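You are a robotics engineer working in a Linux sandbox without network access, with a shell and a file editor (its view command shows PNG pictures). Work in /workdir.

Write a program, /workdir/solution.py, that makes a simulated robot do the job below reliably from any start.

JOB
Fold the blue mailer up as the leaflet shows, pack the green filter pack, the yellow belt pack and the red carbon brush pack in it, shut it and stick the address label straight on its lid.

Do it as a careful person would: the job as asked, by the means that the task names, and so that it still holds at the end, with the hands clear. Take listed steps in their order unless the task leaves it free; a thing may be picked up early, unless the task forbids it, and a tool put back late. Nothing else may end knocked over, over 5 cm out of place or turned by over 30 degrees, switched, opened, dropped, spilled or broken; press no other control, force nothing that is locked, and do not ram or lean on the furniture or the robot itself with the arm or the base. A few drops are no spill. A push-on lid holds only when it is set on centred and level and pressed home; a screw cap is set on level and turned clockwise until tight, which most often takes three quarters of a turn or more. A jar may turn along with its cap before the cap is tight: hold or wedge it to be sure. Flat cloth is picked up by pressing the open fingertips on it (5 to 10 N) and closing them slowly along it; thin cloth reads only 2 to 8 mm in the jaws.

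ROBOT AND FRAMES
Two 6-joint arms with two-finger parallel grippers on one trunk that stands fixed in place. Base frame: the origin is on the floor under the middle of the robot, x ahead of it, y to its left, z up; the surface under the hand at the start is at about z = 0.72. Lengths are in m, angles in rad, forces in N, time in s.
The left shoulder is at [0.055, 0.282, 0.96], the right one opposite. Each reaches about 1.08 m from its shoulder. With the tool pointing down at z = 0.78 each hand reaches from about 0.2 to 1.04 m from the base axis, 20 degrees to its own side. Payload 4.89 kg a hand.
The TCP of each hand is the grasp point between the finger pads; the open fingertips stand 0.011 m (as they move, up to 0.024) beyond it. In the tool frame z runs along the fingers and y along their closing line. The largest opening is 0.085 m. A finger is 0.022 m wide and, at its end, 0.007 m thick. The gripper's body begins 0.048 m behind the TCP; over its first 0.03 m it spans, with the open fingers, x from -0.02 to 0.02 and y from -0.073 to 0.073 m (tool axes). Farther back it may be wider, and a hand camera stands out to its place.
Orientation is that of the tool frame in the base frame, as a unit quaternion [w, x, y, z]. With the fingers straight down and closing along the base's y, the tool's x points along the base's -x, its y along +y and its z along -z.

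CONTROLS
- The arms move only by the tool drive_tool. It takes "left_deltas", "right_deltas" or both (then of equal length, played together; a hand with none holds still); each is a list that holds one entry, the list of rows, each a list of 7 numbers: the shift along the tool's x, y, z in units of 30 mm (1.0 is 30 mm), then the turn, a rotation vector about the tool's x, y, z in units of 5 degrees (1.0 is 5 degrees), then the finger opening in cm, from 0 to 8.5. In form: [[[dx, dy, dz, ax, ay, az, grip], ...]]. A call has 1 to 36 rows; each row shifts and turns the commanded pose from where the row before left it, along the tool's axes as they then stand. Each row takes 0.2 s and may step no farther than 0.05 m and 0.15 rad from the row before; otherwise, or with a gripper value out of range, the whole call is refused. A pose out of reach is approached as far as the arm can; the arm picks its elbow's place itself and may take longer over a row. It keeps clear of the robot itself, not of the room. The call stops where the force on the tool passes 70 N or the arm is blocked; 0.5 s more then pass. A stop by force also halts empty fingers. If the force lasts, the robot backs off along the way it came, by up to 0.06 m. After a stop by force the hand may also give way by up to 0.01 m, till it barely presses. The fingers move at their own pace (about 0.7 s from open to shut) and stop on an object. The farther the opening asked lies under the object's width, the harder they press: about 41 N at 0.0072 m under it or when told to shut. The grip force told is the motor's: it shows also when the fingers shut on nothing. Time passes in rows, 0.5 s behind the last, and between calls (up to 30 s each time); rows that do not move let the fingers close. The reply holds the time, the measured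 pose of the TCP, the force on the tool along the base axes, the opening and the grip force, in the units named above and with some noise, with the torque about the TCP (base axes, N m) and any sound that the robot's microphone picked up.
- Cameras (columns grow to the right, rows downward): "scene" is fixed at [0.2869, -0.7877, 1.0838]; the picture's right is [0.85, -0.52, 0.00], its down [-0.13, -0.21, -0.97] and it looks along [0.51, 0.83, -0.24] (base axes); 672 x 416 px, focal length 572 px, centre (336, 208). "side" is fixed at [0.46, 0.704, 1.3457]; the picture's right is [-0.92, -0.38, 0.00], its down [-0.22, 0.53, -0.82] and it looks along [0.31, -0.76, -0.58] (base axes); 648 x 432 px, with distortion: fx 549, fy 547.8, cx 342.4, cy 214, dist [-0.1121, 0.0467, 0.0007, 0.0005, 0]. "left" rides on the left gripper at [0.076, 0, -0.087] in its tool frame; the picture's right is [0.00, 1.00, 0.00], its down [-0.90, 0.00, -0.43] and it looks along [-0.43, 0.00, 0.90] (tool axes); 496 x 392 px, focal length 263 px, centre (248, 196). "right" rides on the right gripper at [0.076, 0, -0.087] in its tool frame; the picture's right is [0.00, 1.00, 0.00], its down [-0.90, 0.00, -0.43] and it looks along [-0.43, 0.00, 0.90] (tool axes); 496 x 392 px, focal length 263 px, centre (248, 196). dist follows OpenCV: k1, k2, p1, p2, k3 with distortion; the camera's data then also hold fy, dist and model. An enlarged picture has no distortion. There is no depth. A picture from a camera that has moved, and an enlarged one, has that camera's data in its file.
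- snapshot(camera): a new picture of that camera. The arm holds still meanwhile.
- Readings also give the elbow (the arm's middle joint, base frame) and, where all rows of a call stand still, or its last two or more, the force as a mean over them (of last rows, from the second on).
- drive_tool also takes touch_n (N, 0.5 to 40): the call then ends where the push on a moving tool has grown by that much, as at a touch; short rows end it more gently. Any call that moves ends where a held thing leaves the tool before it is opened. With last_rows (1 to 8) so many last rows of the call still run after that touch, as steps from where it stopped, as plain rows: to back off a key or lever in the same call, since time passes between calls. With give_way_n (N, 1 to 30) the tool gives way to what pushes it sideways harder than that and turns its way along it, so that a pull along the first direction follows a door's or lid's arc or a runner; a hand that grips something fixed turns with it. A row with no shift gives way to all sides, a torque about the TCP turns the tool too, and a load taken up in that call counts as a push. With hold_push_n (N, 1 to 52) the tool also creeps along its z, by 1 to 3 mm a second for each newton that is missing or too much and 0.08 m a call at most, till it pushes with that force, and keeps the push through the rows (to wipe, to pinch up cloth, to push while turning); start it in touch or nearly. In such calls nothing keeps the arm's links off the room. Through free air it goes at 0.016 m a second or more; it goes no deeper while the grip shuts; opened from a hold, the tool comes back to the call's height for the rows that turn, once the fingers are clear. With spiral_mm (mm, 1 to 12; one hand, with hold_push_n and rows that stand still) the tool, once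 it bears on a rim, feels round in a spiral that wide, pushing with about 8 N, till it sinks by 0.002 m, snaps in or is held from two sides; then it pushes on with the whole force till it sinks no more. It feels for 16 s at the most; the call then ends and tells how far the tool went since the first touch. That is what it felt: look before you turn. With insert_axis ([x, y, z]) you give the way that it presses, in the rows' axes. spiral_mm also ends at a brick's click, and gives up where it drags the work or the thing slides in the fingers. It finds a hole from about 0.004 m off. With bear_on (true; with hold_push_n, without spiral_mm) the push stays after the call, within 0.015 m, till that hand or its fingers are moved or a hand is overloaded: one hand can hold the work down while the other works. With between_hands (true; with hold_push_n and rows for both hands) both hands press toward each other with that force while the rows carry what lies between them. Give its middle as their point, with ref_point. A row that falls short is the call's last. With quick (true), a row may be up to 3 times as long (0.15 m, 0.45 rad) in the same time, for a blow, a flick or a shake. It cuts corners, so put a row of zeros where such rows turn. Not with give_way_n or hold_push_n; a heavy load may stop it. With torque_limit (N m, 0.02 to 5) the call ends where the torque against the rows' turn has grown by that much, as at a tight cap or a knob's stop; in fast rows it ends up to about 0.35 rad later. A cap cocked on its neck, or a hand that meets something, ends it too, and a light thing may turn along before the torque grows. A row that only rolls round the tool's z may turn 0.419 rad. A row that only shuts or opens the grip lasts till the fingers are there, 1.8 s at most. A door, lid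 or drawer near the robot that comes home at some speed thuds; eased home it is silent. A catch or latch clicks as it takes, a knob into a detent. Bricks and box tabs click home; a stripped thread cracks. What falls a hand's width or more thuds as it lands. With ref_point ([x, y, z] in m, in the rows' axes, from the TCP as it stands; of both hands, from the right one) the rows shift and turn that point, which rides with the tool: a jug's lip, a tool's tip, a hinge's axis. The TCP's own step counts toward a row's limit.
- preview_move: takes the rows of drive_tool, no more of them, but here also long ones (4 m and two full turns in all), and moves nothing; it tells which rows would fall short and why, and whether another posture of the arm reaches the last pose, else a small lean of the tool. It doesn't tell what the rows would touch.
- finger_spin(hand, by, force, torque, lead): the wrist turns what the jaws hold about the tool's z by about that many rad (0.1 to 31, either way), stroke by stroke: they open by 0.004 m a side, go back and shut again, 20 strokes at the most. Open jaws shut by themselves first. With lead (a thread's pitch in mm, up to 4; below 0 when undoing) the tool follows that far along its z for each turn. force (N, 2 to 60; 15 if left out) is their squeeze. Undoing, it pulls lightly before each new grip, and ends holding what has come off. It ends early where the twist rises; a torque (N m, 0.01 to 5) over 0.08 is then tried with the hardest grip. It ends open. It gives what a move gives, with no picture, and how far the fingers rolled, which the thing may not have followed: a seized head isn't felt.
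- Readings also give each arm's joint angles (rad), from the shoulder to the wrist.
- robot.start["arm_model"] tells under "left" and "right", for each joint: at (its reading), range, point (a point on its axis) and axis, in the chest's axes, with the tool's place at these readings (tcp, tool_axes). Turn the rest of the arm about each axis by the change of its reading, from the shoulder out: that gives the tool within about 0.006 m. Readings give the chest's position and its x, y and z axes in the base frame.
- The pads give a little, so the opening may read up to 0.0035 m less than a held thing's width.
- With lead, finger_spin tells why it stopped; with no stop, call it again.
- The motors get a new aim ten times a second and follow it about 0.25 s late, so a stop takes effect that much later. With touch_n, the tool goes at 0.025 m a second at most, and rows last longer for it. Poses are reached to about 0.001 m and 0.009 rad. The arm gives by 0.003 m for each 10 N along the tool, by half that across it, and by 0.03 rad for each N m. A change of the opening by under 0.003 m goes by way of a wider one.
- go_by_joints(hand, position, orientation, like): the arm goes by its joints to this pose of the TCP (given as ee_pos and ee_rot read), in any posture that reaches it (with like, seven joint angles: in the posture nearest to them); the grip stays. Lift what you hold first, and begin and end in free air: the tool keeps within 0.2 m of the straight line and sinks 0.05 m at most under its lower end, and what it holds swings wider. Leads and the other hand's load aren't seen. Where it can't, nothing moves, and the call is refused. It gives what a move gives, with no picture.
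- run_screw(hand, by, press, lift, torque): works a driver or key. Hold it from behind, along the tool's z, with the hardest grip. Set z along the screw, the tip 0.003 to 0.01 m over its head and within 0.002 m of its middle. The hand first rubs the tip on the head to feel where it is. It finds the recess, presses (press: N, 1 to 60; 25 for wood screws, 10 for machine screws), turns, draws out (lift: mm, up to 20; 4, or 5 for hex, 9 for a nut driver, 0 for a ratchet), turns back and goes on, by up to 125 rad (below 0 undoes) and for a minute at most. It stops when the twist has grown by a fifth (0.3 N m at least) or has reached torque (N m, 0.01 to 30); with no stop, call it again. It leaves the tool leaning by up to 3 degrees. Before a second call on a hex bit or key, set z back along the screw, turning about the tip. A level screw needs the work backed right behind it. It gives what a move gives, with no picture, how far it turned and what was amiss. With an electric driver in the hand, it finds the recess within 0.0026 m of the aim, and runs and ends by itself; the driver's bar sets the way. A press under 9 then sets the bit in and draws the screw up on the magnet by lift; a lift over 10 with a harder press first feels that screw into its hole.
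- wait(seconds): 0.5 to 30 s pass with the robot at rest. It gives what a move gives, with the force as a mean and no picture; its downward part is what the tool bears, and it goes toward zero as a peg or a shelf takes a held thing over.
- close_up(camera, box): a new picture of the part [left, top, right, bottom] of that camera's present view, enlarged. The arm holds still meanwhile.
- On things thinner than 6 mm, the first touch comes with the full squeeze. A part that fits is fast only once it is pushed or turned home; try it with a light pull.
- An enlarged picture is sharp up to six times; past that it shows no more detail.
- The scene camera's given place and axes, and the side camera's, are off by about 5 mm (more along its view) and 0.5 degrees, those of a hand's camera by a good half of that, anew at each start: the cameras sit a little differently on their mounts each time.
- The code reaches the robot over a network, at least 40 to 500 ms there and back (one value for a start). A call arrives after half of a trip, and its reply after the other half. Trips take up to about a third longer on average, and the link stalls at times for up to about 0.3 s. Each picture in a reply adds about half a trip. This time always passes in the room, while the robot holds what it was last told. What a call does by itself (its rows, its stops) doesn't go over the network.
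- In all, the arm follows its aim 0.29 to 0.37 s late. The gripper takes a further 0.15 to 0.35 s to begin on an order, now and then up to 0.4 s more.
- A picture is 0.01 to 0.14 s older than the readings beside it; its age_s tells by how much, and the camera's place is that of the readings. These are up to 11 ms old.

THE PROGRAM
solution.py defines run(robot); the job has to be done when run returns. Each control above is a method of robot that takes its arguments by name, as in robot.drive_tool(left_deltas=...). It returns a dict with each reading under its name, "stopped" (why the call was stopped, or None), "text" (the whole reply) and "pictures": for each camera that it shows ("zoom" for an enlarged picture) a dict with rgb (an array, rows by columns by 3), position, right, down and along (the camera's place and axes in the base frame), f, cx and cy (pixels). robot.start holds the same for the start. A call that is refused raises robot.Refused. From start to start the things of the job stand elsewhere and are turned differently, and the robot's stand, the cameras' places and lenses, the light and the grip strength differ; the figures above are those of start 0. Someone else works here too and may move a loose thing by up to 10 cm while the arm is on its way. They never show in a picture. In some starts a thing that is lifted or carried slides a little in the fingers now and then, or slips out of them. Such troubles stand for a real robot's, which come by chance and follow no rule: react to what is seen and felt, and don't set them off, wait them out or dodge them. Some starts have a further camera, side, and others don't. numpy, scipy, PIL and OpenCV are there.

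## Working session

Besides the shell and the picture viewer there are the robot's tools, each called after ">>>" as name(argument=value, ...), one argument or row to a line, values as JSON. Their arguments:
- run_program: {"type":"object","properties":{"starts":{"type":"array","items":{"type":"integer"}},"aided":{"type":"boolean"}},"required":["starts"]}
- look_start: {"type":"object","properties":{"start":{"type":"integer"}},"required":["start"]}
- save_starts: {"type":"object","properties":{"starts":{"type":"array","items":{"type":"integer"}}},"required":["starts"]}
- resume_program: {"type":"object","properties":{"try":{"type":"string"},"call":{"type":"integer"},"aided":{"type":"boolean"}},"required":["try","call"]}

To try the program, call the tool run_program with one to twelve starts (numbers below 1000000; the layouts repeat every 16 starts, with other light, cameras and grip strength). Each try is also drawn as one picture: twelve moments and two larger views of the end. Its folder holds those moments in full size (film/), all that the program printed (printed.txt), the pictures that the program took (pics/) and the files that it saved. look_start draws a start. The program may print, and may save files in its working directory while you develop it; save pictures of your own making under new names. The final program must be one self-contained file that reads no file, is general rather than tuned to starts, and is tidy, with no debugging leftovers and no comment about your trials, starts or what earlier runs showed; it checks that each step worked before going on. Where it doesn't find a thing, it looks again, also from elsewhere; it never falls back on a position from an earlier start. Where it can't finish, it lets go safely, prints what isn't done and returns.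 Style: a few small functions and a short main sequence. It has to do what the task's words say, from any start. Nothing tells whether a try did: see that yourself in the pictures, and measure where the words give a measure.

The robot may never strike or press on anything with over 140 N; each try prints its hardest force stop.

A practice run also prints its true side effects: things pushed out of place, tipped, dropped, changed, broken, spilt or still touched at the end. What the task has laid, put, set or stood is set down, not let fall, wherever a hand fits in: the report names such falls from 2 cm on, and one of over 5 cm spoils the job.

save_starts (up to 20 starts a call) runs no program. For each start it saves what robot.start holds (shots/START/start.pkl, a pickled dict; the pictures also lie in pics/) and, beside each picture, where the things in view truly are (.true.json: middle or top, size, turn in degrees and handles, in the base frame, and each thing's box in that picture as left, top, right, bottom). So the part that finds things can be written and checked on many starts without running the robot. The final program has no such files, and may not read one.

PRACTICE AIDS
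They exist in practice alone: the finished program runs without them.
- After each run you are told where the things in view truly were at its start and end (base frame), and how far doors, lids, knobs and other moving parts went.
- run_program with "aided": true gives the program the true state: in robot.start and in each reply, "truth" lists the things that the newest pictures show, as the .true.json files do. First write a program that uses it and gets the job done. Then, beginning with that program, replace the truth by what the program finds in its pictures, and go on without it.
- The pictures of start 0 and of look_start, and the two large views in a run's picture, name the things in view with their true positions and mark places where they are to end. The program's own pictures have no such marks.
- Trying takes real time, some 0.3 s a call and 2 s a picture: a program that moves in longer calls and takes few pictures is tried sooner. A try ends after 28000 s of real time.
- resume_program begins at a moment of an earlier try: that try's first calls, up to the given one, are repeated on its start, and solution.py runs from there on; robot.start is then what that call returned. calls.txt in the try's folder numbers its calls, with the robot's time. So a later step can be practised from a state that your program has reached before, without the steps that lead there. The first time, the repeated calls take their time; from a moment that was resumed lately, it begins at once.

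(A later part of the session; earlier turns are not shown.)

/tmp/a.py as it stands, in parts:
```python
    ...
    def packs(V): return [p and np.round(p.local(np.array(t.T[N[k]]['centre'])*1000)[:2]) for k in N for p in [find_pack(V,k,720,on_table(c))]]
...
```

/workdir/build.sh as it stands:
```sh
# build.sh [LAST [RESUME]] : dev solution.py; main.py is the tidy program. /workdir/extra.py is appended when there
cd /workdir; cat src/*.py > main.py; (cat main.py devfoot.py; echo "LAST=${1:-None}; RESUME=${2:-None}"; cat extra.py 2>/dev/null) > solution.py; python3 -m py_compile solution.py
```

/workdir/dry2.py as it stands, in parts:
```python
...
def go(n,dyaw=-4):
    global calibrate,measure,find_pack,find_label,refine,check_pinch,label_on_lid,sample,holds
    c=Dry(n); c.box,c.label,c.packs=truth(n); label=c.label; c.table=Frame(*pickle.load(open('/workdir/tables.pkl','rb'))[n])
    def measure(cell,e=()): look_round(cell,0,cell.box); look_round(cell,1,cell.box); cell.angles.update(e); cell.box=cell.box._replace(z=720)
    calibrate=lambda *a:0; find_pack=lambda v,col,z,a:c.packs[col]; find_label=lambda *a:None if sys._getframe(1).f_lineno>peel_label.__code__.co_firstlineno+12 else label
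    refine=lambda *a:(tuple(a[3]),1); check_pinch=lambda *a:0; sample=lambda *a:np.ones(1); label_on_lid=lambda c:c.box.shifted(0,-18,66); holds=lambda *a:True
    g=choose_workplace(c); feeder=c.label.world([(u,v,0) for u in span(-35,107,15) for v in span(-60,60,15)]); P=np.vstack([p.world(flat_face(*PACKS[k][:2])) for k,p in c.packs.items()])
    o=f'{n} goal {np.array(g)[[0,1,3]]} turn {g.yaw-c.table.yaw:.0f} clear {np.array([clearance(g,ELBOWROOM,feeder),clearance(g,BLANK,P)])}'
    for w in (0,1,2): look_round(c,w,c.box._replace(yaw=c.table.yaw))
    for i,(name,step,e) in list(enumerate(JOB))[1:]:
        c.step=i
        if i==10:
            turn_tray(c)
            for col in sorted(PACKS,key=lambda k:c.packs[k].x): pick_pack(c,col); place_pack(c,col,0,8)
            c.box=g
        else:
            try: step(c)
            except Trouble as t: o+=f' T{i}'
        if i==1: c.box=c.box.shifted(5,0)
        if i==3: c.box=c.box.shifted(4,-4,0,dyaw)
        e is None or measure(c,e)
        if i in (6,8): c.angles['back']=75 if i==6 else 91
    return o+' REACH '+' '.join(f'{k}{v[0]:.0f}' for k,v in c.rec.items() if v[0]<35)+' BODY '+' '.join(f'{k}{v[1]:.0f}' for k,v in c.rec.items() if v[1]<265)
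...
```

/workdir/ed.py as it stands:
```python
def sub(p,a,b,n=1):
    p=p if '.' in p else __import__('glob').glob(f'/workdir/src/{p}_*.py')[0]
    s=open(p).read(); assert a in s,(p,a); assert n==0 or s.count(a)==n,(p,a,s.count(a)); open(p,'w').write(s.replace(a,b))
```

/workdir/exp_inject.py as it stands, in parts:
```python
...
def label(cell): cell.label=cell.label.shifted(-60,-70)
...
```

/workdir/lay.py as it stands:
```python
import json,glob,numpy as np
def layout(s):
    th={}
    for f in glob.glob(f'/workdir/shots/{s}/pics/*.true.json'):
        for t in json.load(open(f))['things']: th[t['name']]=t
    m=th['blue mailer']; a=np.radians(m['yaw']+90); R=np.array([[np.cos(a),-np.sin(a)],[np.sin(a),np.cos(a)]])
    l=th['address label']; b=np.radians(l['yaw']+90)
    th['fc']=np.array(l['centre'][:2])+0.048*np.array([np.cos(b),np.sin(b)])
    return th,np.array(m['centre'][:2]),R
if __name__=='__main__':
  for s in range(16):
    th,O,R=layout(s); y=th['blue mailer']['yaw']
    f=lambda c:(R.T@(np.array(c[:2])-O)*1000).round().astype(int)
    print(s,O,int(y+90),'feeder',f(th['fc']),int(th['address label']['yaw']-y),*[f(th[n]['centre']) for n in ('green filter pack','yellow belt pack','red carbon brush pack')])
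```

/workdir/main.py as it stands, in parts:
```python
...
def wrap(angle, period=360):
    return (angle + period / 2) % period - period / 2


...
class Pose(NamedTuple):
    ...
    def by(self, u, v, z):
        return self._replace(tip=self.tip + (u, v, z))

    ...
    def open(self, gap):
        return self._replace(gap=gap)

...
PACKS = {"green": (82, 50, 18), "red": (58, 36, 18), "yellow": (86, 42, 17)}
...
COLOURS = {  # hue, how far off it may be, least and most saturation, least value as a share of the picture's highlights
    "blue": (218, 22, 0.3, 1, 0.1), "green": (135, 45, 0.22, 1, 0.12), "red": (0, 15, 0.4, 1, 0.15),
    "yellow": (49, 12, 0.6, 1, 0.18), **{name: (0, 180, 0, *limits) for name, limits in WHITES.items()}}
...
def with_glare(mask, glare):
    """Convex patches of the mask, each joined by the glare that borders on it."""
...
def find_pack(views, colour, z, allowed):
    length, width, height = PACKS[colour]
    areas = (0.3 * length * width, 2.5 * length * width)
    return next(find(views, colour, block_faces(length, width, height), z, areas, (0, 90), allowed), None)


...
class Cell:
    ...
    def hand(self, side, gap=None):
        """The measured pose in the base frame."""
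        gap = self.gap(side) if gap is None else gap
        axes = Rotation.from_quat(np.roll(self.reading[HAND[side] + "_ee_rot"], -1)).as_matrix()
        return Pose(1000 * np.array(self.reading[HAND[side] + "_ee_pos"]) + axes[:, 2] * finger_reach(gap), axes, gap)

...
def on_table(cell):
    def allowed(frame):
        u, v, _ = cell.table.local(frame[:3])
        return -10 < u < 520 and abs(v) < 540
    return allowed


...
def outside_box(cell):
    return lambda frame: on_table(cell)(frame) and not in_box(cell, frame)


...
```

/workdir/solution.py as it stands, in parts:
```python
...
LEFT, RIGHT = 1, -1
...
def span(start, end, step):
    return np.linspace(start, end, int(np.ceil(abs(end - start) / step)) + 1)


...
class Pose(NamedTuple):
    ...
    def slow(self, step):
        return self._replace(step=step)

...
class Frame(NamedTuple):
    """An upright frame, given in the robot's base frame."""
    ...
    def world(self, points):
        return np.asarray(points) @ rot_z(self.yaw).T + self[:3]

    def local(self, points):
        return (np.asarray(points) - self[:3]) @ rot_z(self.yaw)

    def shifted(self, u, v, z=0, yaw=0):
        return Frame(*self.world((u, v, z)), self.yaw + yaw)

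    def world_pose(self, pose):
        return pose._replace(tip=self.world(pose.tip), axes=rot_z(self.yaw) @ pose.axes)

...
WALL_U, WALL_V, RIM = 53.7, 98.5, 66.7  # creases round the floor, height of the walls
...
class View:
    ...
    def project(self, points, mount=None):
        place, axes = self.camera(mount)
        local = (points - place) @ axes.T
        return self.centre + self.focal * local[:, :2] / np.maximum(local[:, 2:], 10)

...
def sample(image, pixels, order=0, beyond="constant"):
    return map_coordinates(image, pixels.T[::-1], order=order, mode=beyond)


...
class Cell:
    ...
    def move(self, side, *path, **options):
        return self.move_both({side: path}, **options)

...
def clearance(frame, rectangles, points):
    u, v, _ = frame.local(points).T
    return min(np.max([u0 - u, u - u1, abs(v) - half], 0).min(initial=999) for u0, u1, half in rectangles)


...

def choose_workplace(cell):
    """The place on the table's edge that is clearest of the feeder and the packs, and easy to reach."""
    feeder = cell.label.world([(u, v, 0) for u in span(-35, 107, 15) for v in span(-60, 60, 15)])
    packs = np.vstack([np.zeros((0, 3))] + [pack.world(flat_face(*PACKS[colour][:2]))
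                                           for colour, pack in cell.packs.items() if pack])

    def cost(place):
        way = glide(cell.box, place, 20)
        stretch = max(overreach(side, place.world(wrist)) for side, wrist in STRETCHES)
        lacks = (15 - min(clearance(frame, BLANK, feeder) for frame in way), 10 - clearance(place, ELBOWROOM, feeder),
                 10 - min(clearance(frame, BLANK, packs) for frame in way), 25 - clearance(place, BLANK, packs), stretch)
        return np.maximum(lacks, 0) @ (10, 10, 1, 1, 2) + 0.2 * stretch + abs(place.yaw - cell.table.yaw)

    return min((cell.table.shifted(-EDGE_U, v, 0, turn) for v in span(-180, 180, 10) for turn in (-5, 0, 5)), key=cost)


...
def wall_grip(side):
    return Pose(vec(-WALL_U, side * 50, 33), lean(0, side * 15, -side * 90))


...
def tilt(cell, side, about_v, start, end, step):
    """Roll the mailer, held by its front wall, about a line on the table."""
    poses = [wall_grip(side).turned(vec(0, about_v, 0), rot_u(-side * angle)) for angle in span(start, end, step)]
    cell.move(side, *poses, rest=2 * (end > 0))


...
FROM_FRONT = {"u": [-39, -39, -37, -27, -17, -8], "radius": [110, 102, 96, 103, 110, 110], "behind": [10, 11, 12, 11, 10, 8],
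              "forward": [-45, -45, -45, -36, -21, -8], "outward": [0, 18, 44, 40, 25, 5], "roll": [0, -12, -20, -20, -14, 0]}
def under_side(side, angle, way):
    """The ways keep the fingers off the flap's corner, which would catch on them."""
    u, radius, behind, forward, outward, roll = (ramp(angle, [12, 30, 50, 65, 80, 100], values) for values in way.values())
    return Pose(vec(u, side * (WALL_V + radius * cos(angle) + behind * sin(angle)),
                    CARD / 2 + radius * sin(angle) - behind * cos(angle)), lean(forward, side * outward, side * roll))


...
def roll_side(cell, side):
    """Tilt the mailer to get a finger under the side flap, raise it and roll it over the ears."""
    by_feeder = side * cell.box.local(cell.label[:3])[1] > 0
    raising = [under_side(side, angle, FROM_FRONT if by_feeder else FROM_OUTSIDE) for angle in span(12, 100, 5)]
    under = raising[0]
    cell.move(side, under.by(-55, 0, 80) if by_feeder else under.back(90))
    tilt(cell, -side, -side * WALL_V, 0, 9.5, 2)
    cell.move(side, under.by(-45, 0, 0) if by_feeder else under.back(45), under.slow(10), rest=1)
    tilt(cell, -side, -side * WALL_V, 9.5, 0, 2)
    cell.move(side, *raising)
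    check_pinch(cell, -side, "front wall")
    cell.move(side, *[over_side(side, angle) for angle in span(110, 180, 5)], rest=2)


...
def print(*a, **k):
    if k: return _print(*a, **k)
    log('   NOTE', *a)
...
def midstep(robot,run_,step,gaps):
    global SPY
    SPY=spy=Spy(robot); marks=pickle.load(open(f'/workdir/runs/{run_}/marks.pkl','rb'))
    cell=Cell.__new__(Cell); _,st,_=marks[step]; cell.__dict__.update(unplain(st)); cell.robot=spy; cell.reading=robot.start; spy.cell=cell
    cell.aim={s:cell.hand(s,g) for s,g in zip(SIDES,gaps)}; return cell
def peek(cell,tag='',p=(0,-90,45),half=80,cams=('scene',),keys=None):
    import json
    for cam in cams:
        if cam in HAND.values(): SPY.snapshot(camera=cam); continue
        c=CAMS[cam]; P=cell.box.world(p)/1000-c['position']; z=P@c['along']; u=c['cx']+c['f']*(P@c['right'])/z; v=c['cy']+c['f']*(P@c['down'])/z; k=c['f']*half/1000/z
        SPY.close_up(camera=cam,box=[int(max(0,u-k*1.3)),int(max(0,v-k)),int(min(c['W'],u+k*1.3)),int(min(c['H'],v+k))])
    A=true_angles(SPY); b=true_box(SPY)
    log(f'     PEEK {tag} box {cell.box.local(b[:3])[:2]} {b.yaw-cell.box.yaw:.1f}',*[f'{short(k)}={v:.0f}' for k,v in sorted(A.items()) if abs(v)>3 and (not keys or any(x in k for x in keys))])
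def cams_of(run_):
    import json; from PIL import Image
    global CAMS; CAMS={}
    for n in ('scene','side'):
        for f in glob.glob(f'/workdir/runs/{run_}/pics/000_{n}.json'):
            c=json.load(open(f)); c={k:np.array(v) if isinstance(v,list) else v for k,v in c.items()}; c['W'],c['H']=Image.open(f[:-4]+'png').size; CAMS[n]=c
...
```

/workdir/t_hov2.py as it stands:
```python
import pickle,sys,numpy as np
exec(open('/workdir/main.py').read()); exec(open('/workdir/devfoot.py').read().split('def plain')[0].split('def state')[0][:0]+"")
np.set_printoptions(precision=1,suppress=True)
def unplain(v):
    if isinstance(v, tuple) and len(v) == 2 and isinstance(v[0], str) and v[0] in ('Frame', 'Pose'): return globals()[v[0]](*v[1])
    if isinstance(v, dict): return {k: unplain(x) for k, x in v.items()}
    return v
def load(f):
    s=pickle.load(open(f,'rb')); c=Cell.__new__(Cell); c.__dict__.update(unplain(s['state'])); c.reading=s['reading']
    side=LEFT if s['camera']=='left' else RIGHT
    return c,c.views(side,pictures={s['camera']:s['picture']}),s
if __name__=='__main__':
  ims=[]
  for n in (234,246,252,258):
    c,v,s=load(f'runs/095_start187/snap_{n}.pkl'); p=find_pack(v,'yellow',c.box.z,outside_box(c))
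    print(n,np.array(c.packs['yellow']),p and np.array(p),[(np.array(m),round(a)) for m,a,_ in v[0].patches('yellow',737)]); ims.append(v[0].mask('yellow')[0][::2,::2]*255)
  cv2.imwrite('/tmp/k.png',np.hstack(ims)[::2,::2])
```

View /tmp/k.png

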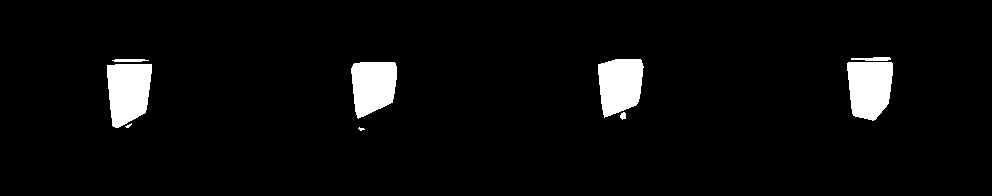

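```bash
cd /workdir && python3 - <<'E'
from ed import sub
sub('e','''def choose_workplace(cell):
    """The place on the table's edge that is clearest of the feeder and the packs, and easy to reach."""
    feeder = cell.label.world([(u, v, 0) for u in span(-35, 107, 15) for v in span(-60, 60, 15)])
''','''def feeder_points(cell):
    return cell.label.world([(u, v, 0) for u in span(-35, 107, 15) for v in span(-60, 60, 15)])


def choose_workplace(cell):
    """The place on the table's edge that is clearest of the feeder and the packs, and easy to reach."""
    feeder = feeder_points(cell)
''')
sub('f','''    by_feeder = side * cell.box.local(cell.label[:3])[1] > 0
''','''    by_feeder = clearance(cell.box.shifted(0, side * 250), [(-150, 70, 160)], feeder_points(cell)) < 0
''')
E
cat > exp.py <<'E'
cams_of('095_start174')
def run(robot):
    cell=midstep(robot,'095_start174',7,(0,0)); side=RIGHT
    old = under_side(side, 12, FROM_FRONT)
    cell.aim[LEFT]=cell.box.world_pose(wall_grip(LEFT)); cell.aim[RIGHT]=cell.box.world_pose(old)
    pk=lambda tag: peek(cell,tag,p=(-20,-140,70),half=85,cams=('scene',),keys=('right',))
    NEW = {"u": [-27, -27, -27, -22, -15, -8], "radius": [110, 102, 96, 103, 110, 110], "behind": [10, 11, 12, 11, 10, 8],
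              "forward": [-57, -55, -48, -36, -21, -8], "outward": [0, 18, 44, 40, 25, 5], "roll": [0, -12, -20, -20, -14, 0]}
    raising = [under_side(side, angle, NEW) for angle in span(12, 100, 5)]
    tilt(cell, -side, -side * WALL_V, 0, 9.5, 2); pk('tilted')
    cell.move(side, raising[0].slow(10), rest=1)
    tilt(cell, -side, -side * WALL_V, 9.5, 0, 2)
    pk('start')
    for a,b in ((0,5),(5,9),(9,13),(13,19)):
        cell.move(side,*raising[a:b]); pk(str(b))
E
./build.sh; cat exp.py >> solution.py; python3 -m py_compile solution.py
cat > t_hov3.py <<'E'
from t_hov2 import *
c,v,s=load('runs/095_start187/snap_246.pkl'); v=v[0]; P=Frame(639.5,293.4,719.8,41.7)
for u in range(-40,56,8):
    print(u,*[np.array([sample(v.hsv[...,k],v.project(P.world([(u,w,17)])))[0] for k in range(3)])*(1,100,100) for w in (-30,-18,0,18,30)])
print(np.percentile(v.hsv[::8,::8,2],93))
E
python3 t_hov3.py
```

```text
-40 [28.6 51.5 66.8] [41.7 89.9 95.2] [41.  90.1 85.5] [39.7 90.6 74.4] [25.6 51.7 50.9]
-32 [27.8 50.4 62.5] [40.5 82.8 95.8] [35.5 70.5 45.4] [39.3 81.8 81.3] [26.1 52.4 47.3]
-24 [26.5 49.9 50.7] [40.6 82.9 95.9] [38.9 68.4 76.1] [39.2 81.7 83.2] [26.6 51.8 43.6]
-16 [26.8 50.1 49.3] [40.7 83.3 93.2] [37.6 71.1 71.8] [38.9 80.9 78.9] [27.7 51.8 40.5]
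-8 [26.7 49.2 41.5] [40.8 83.6 94. ] [32.4 76.5 40.7] [37.3 80.3 71.4] [27.8 52.6 37.1]
0 [27.8 50.3 31.5] [39.9 83.1 85.7] [30.8 68.  25.7] [36.6 78.8 65.2] [29.5 54.1 32.3]
8 [28.5 51.  33.4] [38.2 81.5 75.2] [31.2 67.4 24.3] [36.3 79.1 64. ] [29.8 56.1 29.4]
16 [28.1 51.5 34.8] [36.8 80.1 68. ] [34.  72.1 26.6] [36.7 79.6 67.9] [30.3 57.5 28.2]
24 [26.8 51.  42.7] [36.5 79.6 66.4] [36.  69.1 40.3] [36.8 79.2 67.2] [31.7 56.7 29.4]
32 [26.8 52.5 51.4] [36.8 79.6 66.6] [33.6 68.6 24.1] [36.5 79.1 65.6] [28.4 53.8 37.9]
40 [26.8 55.1 58.6] [36.9 80.  69. ] [36.8 79.1 67.8] [36.  78.1 64.9] [28.6 53.1 39.8]
48 [27.2 56.  61.6] [27.4 51.9 61.8] [27.7 52.  39.9] [26.5 50.4 43.8] [26.3 51.6 44.1]
0.8048578
```

>>> resume_program(
  try="095_start174",
  call=130,
  aided=true,
)

```text
start 174: the program ran to its end; ended at 322 s after 13 calls; force stops 0; side effects: spares mailer front is still touched; spares mailer right inner is still touched; picture: runs/097_start174/film.png
truly, at the start (base frame, m): blue mailer middle [0.732, 0.098, 0.721], turned -74.0 degrees; green filter pack middle [0.871, 0.426, 0.729], turned 87.0 degrees; blue mailer inside top [0.736, 0.099, 0.723], turned -74.0 degrees; yellow belt pack middle [0.669, 0.439, 0.728], turned -99.0 degrees; red carbon brush pack middle [0.819, 0.322, 0.729], turned 169.0 degrees; address label middle [0.771, -0.206, 0.795], turned -113.0 degrees; blue mailer left inner wall middle [0.678, 0.29, 0.721], turned to 0.0 degrees (shut 90.0, open 0.0); blue mailer left wall top middle [0.688, 0.257, 0.721], turned to 0.0 degrees (shut 90.0, open 0.0); blue mailer left outer wall middle [0.697, 0.224, 0.721], turned to -0.0 degrees (shut 90.0, open 0.0); blue mailer left back ear middle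 [0.781, 0.235, 0.721], turned to 0.0 degrees (shut 90.0, open 0.0); blue mailer right front ear middle [0.683, -0.038, 0.721], turned to -0.0 degrees (shut 90.0, open 0.0); blue mailer left front ear middle [0.62, 0.19, 0.721], turned to -0.0 degrees (shut 90.0, open 0.0); blue mailer left lid wing middle [0.865, 0.25, 0.721], turned to 0.0 degrees (shut 90.0, open 0.0); blue mailer front wall middle [0.65, 0.076, 0.721], turned to 0.0 degrees (shut 90.0, open 0.0); blue mailer right wall top middle [0.776, -0.06, 0.721], turned to 0.0 degrees (shut 90.0, open 0.0); blue mailer right inner wall middle [0.786, -0.093, 0.721], turned to 0.0 degrees (shut 90.0, open 0.0)
truly, at the end (base frame, m): blue mailer middle [0.652, 0.159, 0.722], turned -99.0 degrees; green filter pack middle [0.871, 0.426, 0.729], turned 87.0 degrees; blue mailer inside top [0.656, 0.159, 0.723], turned -99.0 degrees; yellow belt pack middle [0.669, 0.439, 0.728], turned -99.0 degrees; red carbon brush pack middle [0.819, 0.322, 0.729], turned 169.0 degrees; address label middle [0.771, -0.206, 0.795], turned -113.0 degrees; blue mailer right inner wall middle [0.639, 0.077, 0.82], turned to 11.4 degrees (shut 90.0, open 0.0); blue mailer left front ear middle [0.637, 0.258, 0.752], turned to 90.3 degrees (shut 90.0, open 0.0); blue mailer front wall middle [0.599, 0.168, 0.753], turned to 89.3 degrees (shut 90.0, open 0.0); blue mailer right wall top middle [0.637, 0.064, 0.788], turned to 13.3 degrees (shut 90.0, open 0.0); blue mailer right lid wing middle [0.7, 0.04, 0.836], turned to 0.9 degrees (shut 90.0, open 0.0); blue mailer left back ear middle [0.7, 0.249, 0.754], turned to 87.7 degrees (shut 90.0, open 0.0); blue mailer right outer wall middle [0.637, 0.063, 0.754], turned to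 90.4 degrees (shut 90.0, open 0.0); blue mailer right front ear middle [0.607, 0.071, 0.752], turned to 91.5 degrees (shut 90.0, open 0.0); blue mailer left outer wall middle [0.672, 0.288, 0.722], turned to 0.8 degrees (shut 90.0, open 0.0); blue mailer right back ear middle [0.67, 0.061, 0.754], turned to 90.4 degrees (shut 90.0, open 0.0)
truly, parts that move: blue mailer left inner wall turns from 90 (shut) to 0 (open) degrees: 0 at the start, 0 to 0 on the way, 0 at the end; blue mailer left wall top turns from 90 (shut) to 0 (open) degrees: 0 at the start, 0 to 1.1 on the way, 1 at the end; blue mailer left outer wall turns from 90 (shut) to 0 (open) degrees: -0 at the start, -0 to 7.9 on the way, 0.8 at the end; blue mailer left back ear turns from 90 (shut) to 0 (open) degrees: 0 at the start, 0 to 87.7 on the way, 87.7 at the end; blue mailer right front ear turns from 90 (shut) to 0 (open) degrees: -0 at the start, -0 to 91.5 on the way, 91.5 at the end; blue mailer left front ear turns from 90 (shut) to 0 (open) degrees: -0 at the start, -0 to 90.4 on the way, 90.3 at the end; blue mailer left lid wing turns from 90 (shut) to 0 (open) degrees: 0 at the start, 0 to 0 on the way, 0 at the end; blue mailer front wall turns from 90 (shut) to 0 (open) degrees: 0 at the start, 0 to 89.9 on the way, 89.3 at the end
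```

```bash
cd /workdir && cut -c1-200 runs/097_start174/log.txt
```

```text
#1 t=311 run>tilt:788 L[-52.2  55.5  40.6] F[-0.1 -0.4  0.3] g2.8
     PEEK tilted box [2.1 1.2] 0.4 RFE=92
#3 t=312 <module>>run:1616 R[ -26.9 -208.2   15.9] F[ 0.2 -0.3 -0.7] g0.1
#4 t=314 run>tilt:788 L[-51.2  50.2  33.4] F[-0.1 -0.6  1.2] g3.2
     PEEK start box [3.3 0.4] 0.8 RFE=92 RI=5 RO=15 RT=6
#6 t=316 <module>>run:1620 R[ -26.3 -190.3   45.8] F[-1.6 -0.4 -0.5] g0.1
     PEEK 5 box [3.3 0.4] 0.8 RFE=92 RI=5 RO=33 RT=6
#8 t=318 <module>>run:1620 R[ -25.8 -168.2   70.4] F[-0.1 -0.8 -1.4] g0.1
     PEEK 9 box [3.3 0.4] 0.4 RBE=89 RFE=92 RI=4 RO=49 RT=5
#10 t=320 <module>>run:1620 R[ -19.4 -143.5   97.6] F[-0.3 -1.  -0.3] g0.1
     PEEK 13 box [3.3 0.4] 0.4 RBE=89 RFE=92 RI=4 RO=67 RT=5
#12 t=322 <module>>run:1620 R[ -9.  -86.2 111.4] F[ 0.3 -2.  -0.3] g0.1
     PEEK 19 box [3.3 0.4] 0.4 RBE=90 RFE=92 RI=11 RO=90 RT=13
```

```bash
cd /workdir && python3 - <<'E'
from ed import sub
sub('f','''"u": [-39, -39, -37, -27, -17, -8]''','''"u": [-27, -27, -27, -22, -15, -8]''')
sub('f','''"forward": [-45, -45, -45, -36, -21, -8]''','''"forward": [-57, -55, -48, -36, -21, -8]''')
sub('f','under.by(-55, 0, 80) if by_feeder','under.by(-67, 0, 80) if by_feeder')
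sub('f','under.by(-45, 0, 0) if by_feeder','under.by(-57, 0, 0) if by_feeder')
E
./build.sh; cat > t_hov3.py <<'E'
from t_hov2 import *
import glob,re
from multiprocessing import Pool
def one(R):
    H=[];W=[]
    for f in sorted(glob.glob(R+'/snap_*.pkl')):
        s=pickle.load(open(f,'rb'))
        if not re.search('pick_pack|locate_pack',s['tag']): continue
        c,v,s=load(f); v=v[0]; P=c.packs.get('yellow')
        if not P or not re.search(r'>pick_pack',s['tag']) or np.hypot(*(c.hand(LEFT).tip[:2]-P[:2]))>20: continue
        px=v.project(P.world([(u,w,17) for u in range(-36,37,3) for w in (-16,-15,15,16)])); px=px[sample(v.seen,px)>0]
        H.append(np.c_[[sample(v.hsv[...,k],px) for k in range(3)]].T)
        px=v.project(P.world([(u,w,0) for u in range(-120,121,3) for w in range(-100,101,3) if abs(u)>70 or abs(w)>40])); px=px[sample(v.seen,px)>0]
        w=np.c_[[sample(v.hsv[...,k],px) for k in range(3)]].T; W.append(w[(w[:,0]>15)&(w[:,0]<60)&(w[:,1]>.2)&(w[:,2]>.15)])
    if not H: return R
    H=np.vstack(H);W=np.vstack(W); f=lambda A,h,s:((A[:,0]>=h)&(A[:,1]>=s)).mean()*100
    return f"{R[-3:]} Y h{np.percentile(H[:,0],[10,50])} s{np.percentile(H[:,1],[10,50])*100} wood h{np.percentile(W[:,0],[50,99])} s{np.percentile(W[:,1],[50,99])*100} | "+' '.join(f'{f(H,h,s):.0f}/{f(W,h,s):.1f}' for h,s in((37,.6),(34,.6),(34,.65),(33,.7)))
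with Pool(8) as p: print(*p.map(one,sorted(glob.glob('runs/08[3489]_*')+glob.glob('runs/09[25]_*'))),sep='\n')
E
python3 t_hov3.py | grep Y
```

```text
113 Y h[35.3 38.3] s[71.5 76.7] wood h[30.1 32.6] s[53.  58.3] | 72/0.0 100/0.0 100/0.0 96/0.0
114 Y h[39.1 40.4] s[65.4 69.4] wood h[32.  36.8] s[41.5 47.5] | 99/0.0 99/0.0 93/0.0 48/0.0
115 Y h[29.1 34.7] s[43.3 49.5] wood h[30.9 40.5] s[43.9 82.6] | 40/7.2 40/7.5 36/7.1 30/6.5
116 Y h[35.5 36.6] s[76.4 78.9] wood h[26.9 29.9] s[51.6 57.8] | 46/0.0 100/0.0 100/0.0 100/0.0
117 Y h[36.4 39.9] s[63.1 74. ] wood h[33.5 35.5] s[45.9 53.4] | 84/0.0 95/0.0 86/0.0 71/0.0
118 Y h[32.5 36.9] s[62.6 78.9] wood h[28.6 32.2] s[52.4 57.5] | 47/0.0 85/0.0 79/0.0 70/0.0
121 Y h[37.8 41.4] s[61.  80.1] wood h[31.  34.5] s[43.7 50.5] | 90/0.0 91/0.0 80/0.0 70/0.0
122 Y h[39.2 40.6] s[62.  70.1] wood h[32.4 36.6] s[42.4 47.4] | 94/0.0 94/0.0 79/0.0 50/0.0
130 Y h[33.2 40.9] s[32.2 44.6] wood h[35.3 49.2] s[36.7 71. ] | 42/1.5 42/1.5 32/1.3 23/1.1
135 Y h[37.4 38.6] s[48.9 67.7] wood h[32.2 37.1] s[43.3 49.5] | 68/0.0 68/0.0 57/0.0 15/0.0
136 Y h[42.5 43.5] s[60.  71.8] wood h[34.3 39.1] s[38.3 43.8] | 90/0.0 90/0.0 77/0.0 58/0.0
139 Y h[43.2 45.9] s[61.2 71.8] wood h[33.2 37.5] s[34.3 40.7] | 95/0.0 95/0.0 81/0.0 57/0.0
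140 Y h[35.7 40.1] s[51.  74.1] wood h[30.6 34.8] s[46.7 51.1] | 72/0.0 79/0.0 74/0.0 66/0.0
141 Y h[38.3 40. ] s[60.3 70.3] wood h[32.5 36. ] s[43.3 49. ] | 91/0.0 91/0.0 79/0.0 56/0.0
142 Y h[41.5 43.6] s[43.  74.8] wood h[33.5 37.4] s[39.7 44.5] | 80/0.0 80/0.0 75/0.0 61/0.0
143 Y h[38.6 40.3] s[57.7 72.5] wood h[31.  35.5] s[41.3 46.7] | 85/0.0 85/0.0 76/0.0 58/0.0
144 Y h[37.6 38.3] s[68.2 74.7] wood h[32.2 36.1] s[50.8 55.3] | 98/0.0 100/0.0 96/0.0 84/0.0
145 Y h[38.9 40. ] s[56.1 70.2] wood h[33.3 37.7] s[46.4 53.7] | 88/0.0 88/0.0 80/0.0 51/0.0
146 Y h[43.6 44.6] s[54.  70.2] wood h[36.8 42.6] s[38.2 43.6] | 80/0.0 80/0.0 66/0.0 55/0.0
147 Y h[37.2 39. ] s[68.8 74.1] wood h[32.9 35.5] s[46.8 52.3] | 91/0.0 99/0.0 95/0.0 86/0.0
148 Y h[41.4 43.5] s[62.  72.8] wood h[34.6 37.3] s[41.6 47.9] | 93/0.0 93/0.0 84/0.0 68/0.0
149 Y h[36.8 39.7] s[50.7 68.3] wood h[32.7 35.3] s[38.3 45.7] | 76/0.0 76/0.0 67/0.0 10/0.0
150 Y h[39.1 40.6] s[61.8 76.5] wood h[33.  38.5] s[46.7 52. ] | 92/0.0 92/0.0 82/0.0 63/0.0
153 Y h[41.  43.8] s[60.8 77.2] wood h[34.  38.7] s[39.3 46.5] | 92/0.0 92/0.0 83/0.0 63/0.0
154 Y h[38.8 40.4] s[57.  66.1] wood h[32.9 36.8] s[40.1 45.9] | 84/0.0 84/0.0 61/0.0 28/0.0
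161 Y h[36.6 37.9] s[64.5 70.3] wood h[32.  35.7] s[48.  54.7] | 74/0.0 98/0.0 89/0.0 52/0.0
169 Y h[38.2 42.1] s[54.8 76.5] wood h[32.2 36.1] s[41.9 48.5] | 83/0.0 83/0.0 74/0.0 64/0.0
173 Y h[37.3 39. ] s[64.6 74.8] wood h[29.5 33.1] s[44.2 49.5] | 91/0.0 98/0.0 88/0.0 69/0.0
174 Y h[38.2 40.7] s[49.7 66.8] wood h[33.1 38.9] s[43.1 49.4] | 75/0.0 75/0.0 64/0.0 28/0.0
175 Y h[39.6 41.4] s[56.3 71.1] wood h[32.4 36.5] s[39.9 45.2] | 83/0.0 83/0.0 70/0.0 54/0.0
176 Y h[36.4 38.1] s[60.9 72. ] wood h[29.1 31.9] s[45.7 50.1] | 85/0.0 91/0.0 78/0.0 63/0.0
177 Y h[46.2 47.7] s[43.5 65.7] wood h[40.  47.5] s[34.1 39.3] | 68/0.0 68/0.0 52/0.0 18/0.0
178 Y h[39.9 41.4] s[60.3 66.6] wood h[33.9 37.4] s[37.7 46.7] | 92/0.0 92/0.0 56/0.0 39/0.0
187 Y h[36.1 37.8] s[70.5 79.6] wood h[27.6 30.7] s[51.1 56.2] | 59/0.0 97/0.0 96/0.0 90/0.0
188 Y h[39.9 44.7] s[28.6 68.5] wood h[36.1 38.3] s[43.7 49.6] | 73/0.0 73/0.0 70/0.0 42/0.0
```

```bash
cd /workdir && cp main.py /tmp/old_main.py && python3 - <<'E'
from ed import sub
sub('b','''"yellow": (49, 12, 0.6, 1, 0.18)''','''"yellow": (47, 14, 0.6, 1, 0.18)''')
sub('b','''MOUNT_SPREAD =''','''GLARES = {"green": (140, 31), "red": (5, 10.5), "yellow": (54, 8.4)}  # hue where a pack shines, and how far off it may be
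MOUNT_SPREAD =''')
sub('b','''            if colour in PACKS:
                mask = with_glare(mask, (v > 0.85) & ((s < 0.15) | (abs(wrap(h - hue - 5)) <= 0.7 * slack)))''','''            if colour in GLARES:
                hue, slack = GLARES[colour]
                mask = with_glare(mask, (v > 0.85) & ((s < 0.15) | (abs(wrap(h - hue)) <= slack)))''')
E
./build.sh; cat > t_hov3.py <<'E'
from t_hov2 import *
import t_hov2 as T, glob,re
from multiprocessing import Pool
cv2.setNumThreads(1)
def both(v,z,allowed):
    r=[]
    for spec in ((49,12,.6,1,.18),(47,14,.6,1,.18)):
        T.COLOURS['yellow']=spec
        for w in v: w.maps.pop('yellow',None)
        r.append(find_pack(v,'yellow',z,allowed))
    return r
def one(R):
    o=[];fs=sorted(glob.glob(R+'/snap_*.pkl'))
    c,_,_=load(fs[6]); v=[load(f)[1][0] for f in fs[:6]]
    for w in v: w.mount=c.mounts[w.side]
    o.append(('survey',both(v,720,on_table(c))))
    for f in fs:
        s=pickle.load(open(f,'rb'))
        if not re.search('pick_pack|locate_pack|packs_inside',s['tag']): continue
        c,v,s=load(f); ins='packs_inside' in s['tag']
        o.append((f[-7:-4]+'io'[not ins],both(v,c.box.z+3*ins,partial(in_box,c) if ins else outside_box(c))))
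    d=[np.hypot(a.x-b.x,a.y-b.y) for _,(a,b) in o if a and b]
    return f"{R[-3:]} both {len(d)} maxd {max(d,default=0):.1f} lost {[t for t,(a,b) in o if a and not b]} won {[t for t,(a,b) in o if b and not a]}"
with Pool(8) as p: print(*p.map(one,sorted(glob.glob('runs/08[3489]_*')+glob.glob('runs/09[25]_*'))),sep='\n')
E
time OMP_NUM_THREADS=1 python3 t_hov3.py 2>&1 | sed 's/lost \[\] won \[\]//' | paste - - | cut -c1-200
```

```text
multiprocessing.pool.RemoteTraceback: 	"""
  File "/workdir/t_hov3.py", line 16, in one	    o.append(('survey',both(v,720,on_table(c))))
                       ~~~~^^^^^^^^^^^^^^^^^^^	  File "/workdir/t_hov3.py", line 10, in both
  File "<string>", line 395, in find_pack	  File "<string>", line 378, in find
  File "<string>", line 560, in allowed	AttributeError: 'NoneType' object has no attribute 'local'
"""	
The above exception was the direct cause of the following exception:	
Traceback (most recent call last):	  File "/workdir/t_hov3.py", line 24, in <module>
real	1m19.561s
user	2m29.175s
sys	0m3.566s
```

```bash
cd /workdir && sed -i "s/c,_,_=load(fs\[6\]); v=/c,_,_=load(fs[7]); c.table=c.table or load(fs[10])[0].table; v=/; s/o.append(('survey',both(v,720,on_table(c))))/o.append(('survey',both(v,720,on_table(c) if c.table else lambda f:True)))/" t_hov3.py; nproc; time OMP_NUM_THREADS=1 python3 t_hov3.py 2>&1 | sed 's/lost \[\] won \[\]//' | paste - - | cut -c1-200
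```

```text
2
113 both 8 maxd 3.0 lost [] won ['181o']	114 both 8 maxd 0.2 
115 both 11 maxd 1.1 	116 both 8 maxd 3.3 
117 both 8 maxd 1.6 	118 both 8 maxd 22.3 
119 both 1 maxd 0.1 	120 both 1 maxd 0.1 
121 both 7 maxd 0.7 	122 both 9 maxd 0.3 
125 both 1 maxd 0.0 	130 both 10 maxd 0.0 
135 both 10 maxd 0.5 	136 both 10 maxd 0.1 
139 both 7 maxd 0.0 	140 both 8 maxd 0.5 
141 both 7 maxd 0.9 	142 both 8 maxd 0.2 
143 both 8 maxd 0.3 	144 both 8 maxd 1.6 
145 both 9 maxd 0.4 	146 both 9 maxd 0.1 
147 both 7 maxd 2.3 	148 both 9 maxd 0.2 
149 both 8 maxd 0.2 	150 both 9 maxd 0.8 
153 both 10 maxd 0.0 	154 both 7 maxd 0.2 
161 both 8 maxd 3.9 lost [] won ['217o']	169 both 7 maxd 0.6 
172 both 1 maxd 0.4 	173 both 6 maxd 1.0 
174 both 8 maxd 0.6 	175 both 10 maxd 0.1 
176 both 9 maxd 0.6 	177 both 10 maxd 0.0 
178 both 7 maxd 0.1 	187 both 11 maxd 1.6 lost [] won ['246o', '252o']
188 both 7 maxd 0.3 	
real	1m24.993s
user	2m42.028s
sys	0m3.818s
```

```bash
cd /workdir && cat > /tmp/t.py <<'E'
import sys; sys.path.insert(0,'/workdir')
exec(open('/workdir/t_hov3.py').read().split('with Pool')[0].replace('return f"{R[-3:]} both','return [(t,a and np.array(a),b and np.array(b)) for t,(a,b) in o if a and b and np.hypot(a.x-b.x,a.y-b.y)>2.5]\n    return f"{R[-3:]} both'))
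for R in ('084_start118','083_start116','092_start161'): print(R,*one('runs/'+R),sep='\n')
E
python3 /tmp/t.py; python3 - <<'E'
import json,glob
for n in (6,4,1):
  for f in glob.glob(f'/workdir/shots/{n}/**/*.true.json',recursive=True):
    j=json.load(open(f)); j=j if isinstance(j,list) else j.get('things',j)
    r=[(n,t['centre'],t['yaw']) for t in j if 'yellow' in t['name']]
    if r: print(r); break
E
python3 dry2.py | cut -c1-200; ./build.sh
```

```text
084_start118
('181o', array([870.5, 385.2, 719.9,  86.1]), array([870.7, 362.9, 719.9, 176. ]))
083_start116
('178o', array([845.6, 261.3, 719.8, 131.8]), array([842.4, 261.5, 719.9, 131.4]))
('204o', array([842.3, 261.7, 719.9, 131.5]), array([838.9, 261.8, 719.9, 131.5]))
092_start161
('214o', array([879.4, 216.9, 719.9, 165.3]), array([876.8, 219.8, 719.9, 164.8]))
[(6, [0.864, 0.362, 0.728], -3.0)]
[(4, [0.839, 0.262, 0.728], -49.0)]
[(1, [0.877, 0.22, 0.728], 165.0)]
Traceback (most recent call last):
  File "/workdir/dry2.py", line 52, in <module>
    for n in [int(a) for a in sys.argv[1:]] or range(16): print(go(n))
                                                                ~~^^^
  File "/workdir/dry2.py", line 41, in go
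    for col in sorted(PACKS,key=lambda k:c.packs[k].x): pick_pack(c,col); place_pack(c,col,0,8)
                                                        ~~~~~~~~~^^^^^^^
  File "<string>", line 1083, in pick_pack
  File "<string>", line 1062, in locate_pack
Trouble: the green pack was not found
```

```bash
cd /workdir && sed -i 's/find_pack=lambda v,col,z,a:c.packs\[col\]/keep=dict(c.packs); find_pack=lambda v,col,z,a:keep[col]._replace(x=min(keep[col].x,900))/' dry2.py && python3 dry2.py | cut -c1-200
```

```text
0 goal [647.  -1.  -5.] turn -5 clear [10. 11.] REACH  BODY 
1 goal [696. -33.   4.] turn 5 clear [28. 29.] REACH  BODY 
Traceback (most recent call last):
  File "/workdir/dry2.py", line 52, in <module>
    for n in [int(a) for a in sys.argv[1:]] or range(16): print(go(n))
                                                                ~~^^^
  File "/workdir/dry2.py", line 41, in go
    for col in sorted(PACKS,key=lambda k:c.packs[k].x): pick_pack(c,col); place_pack(c,col,0,8)
                                                        ~~~~~~~~~^^^^^^^
  File "<string>", line 1102, in pick_pack
Trouble: the red pack could not be picked up
```

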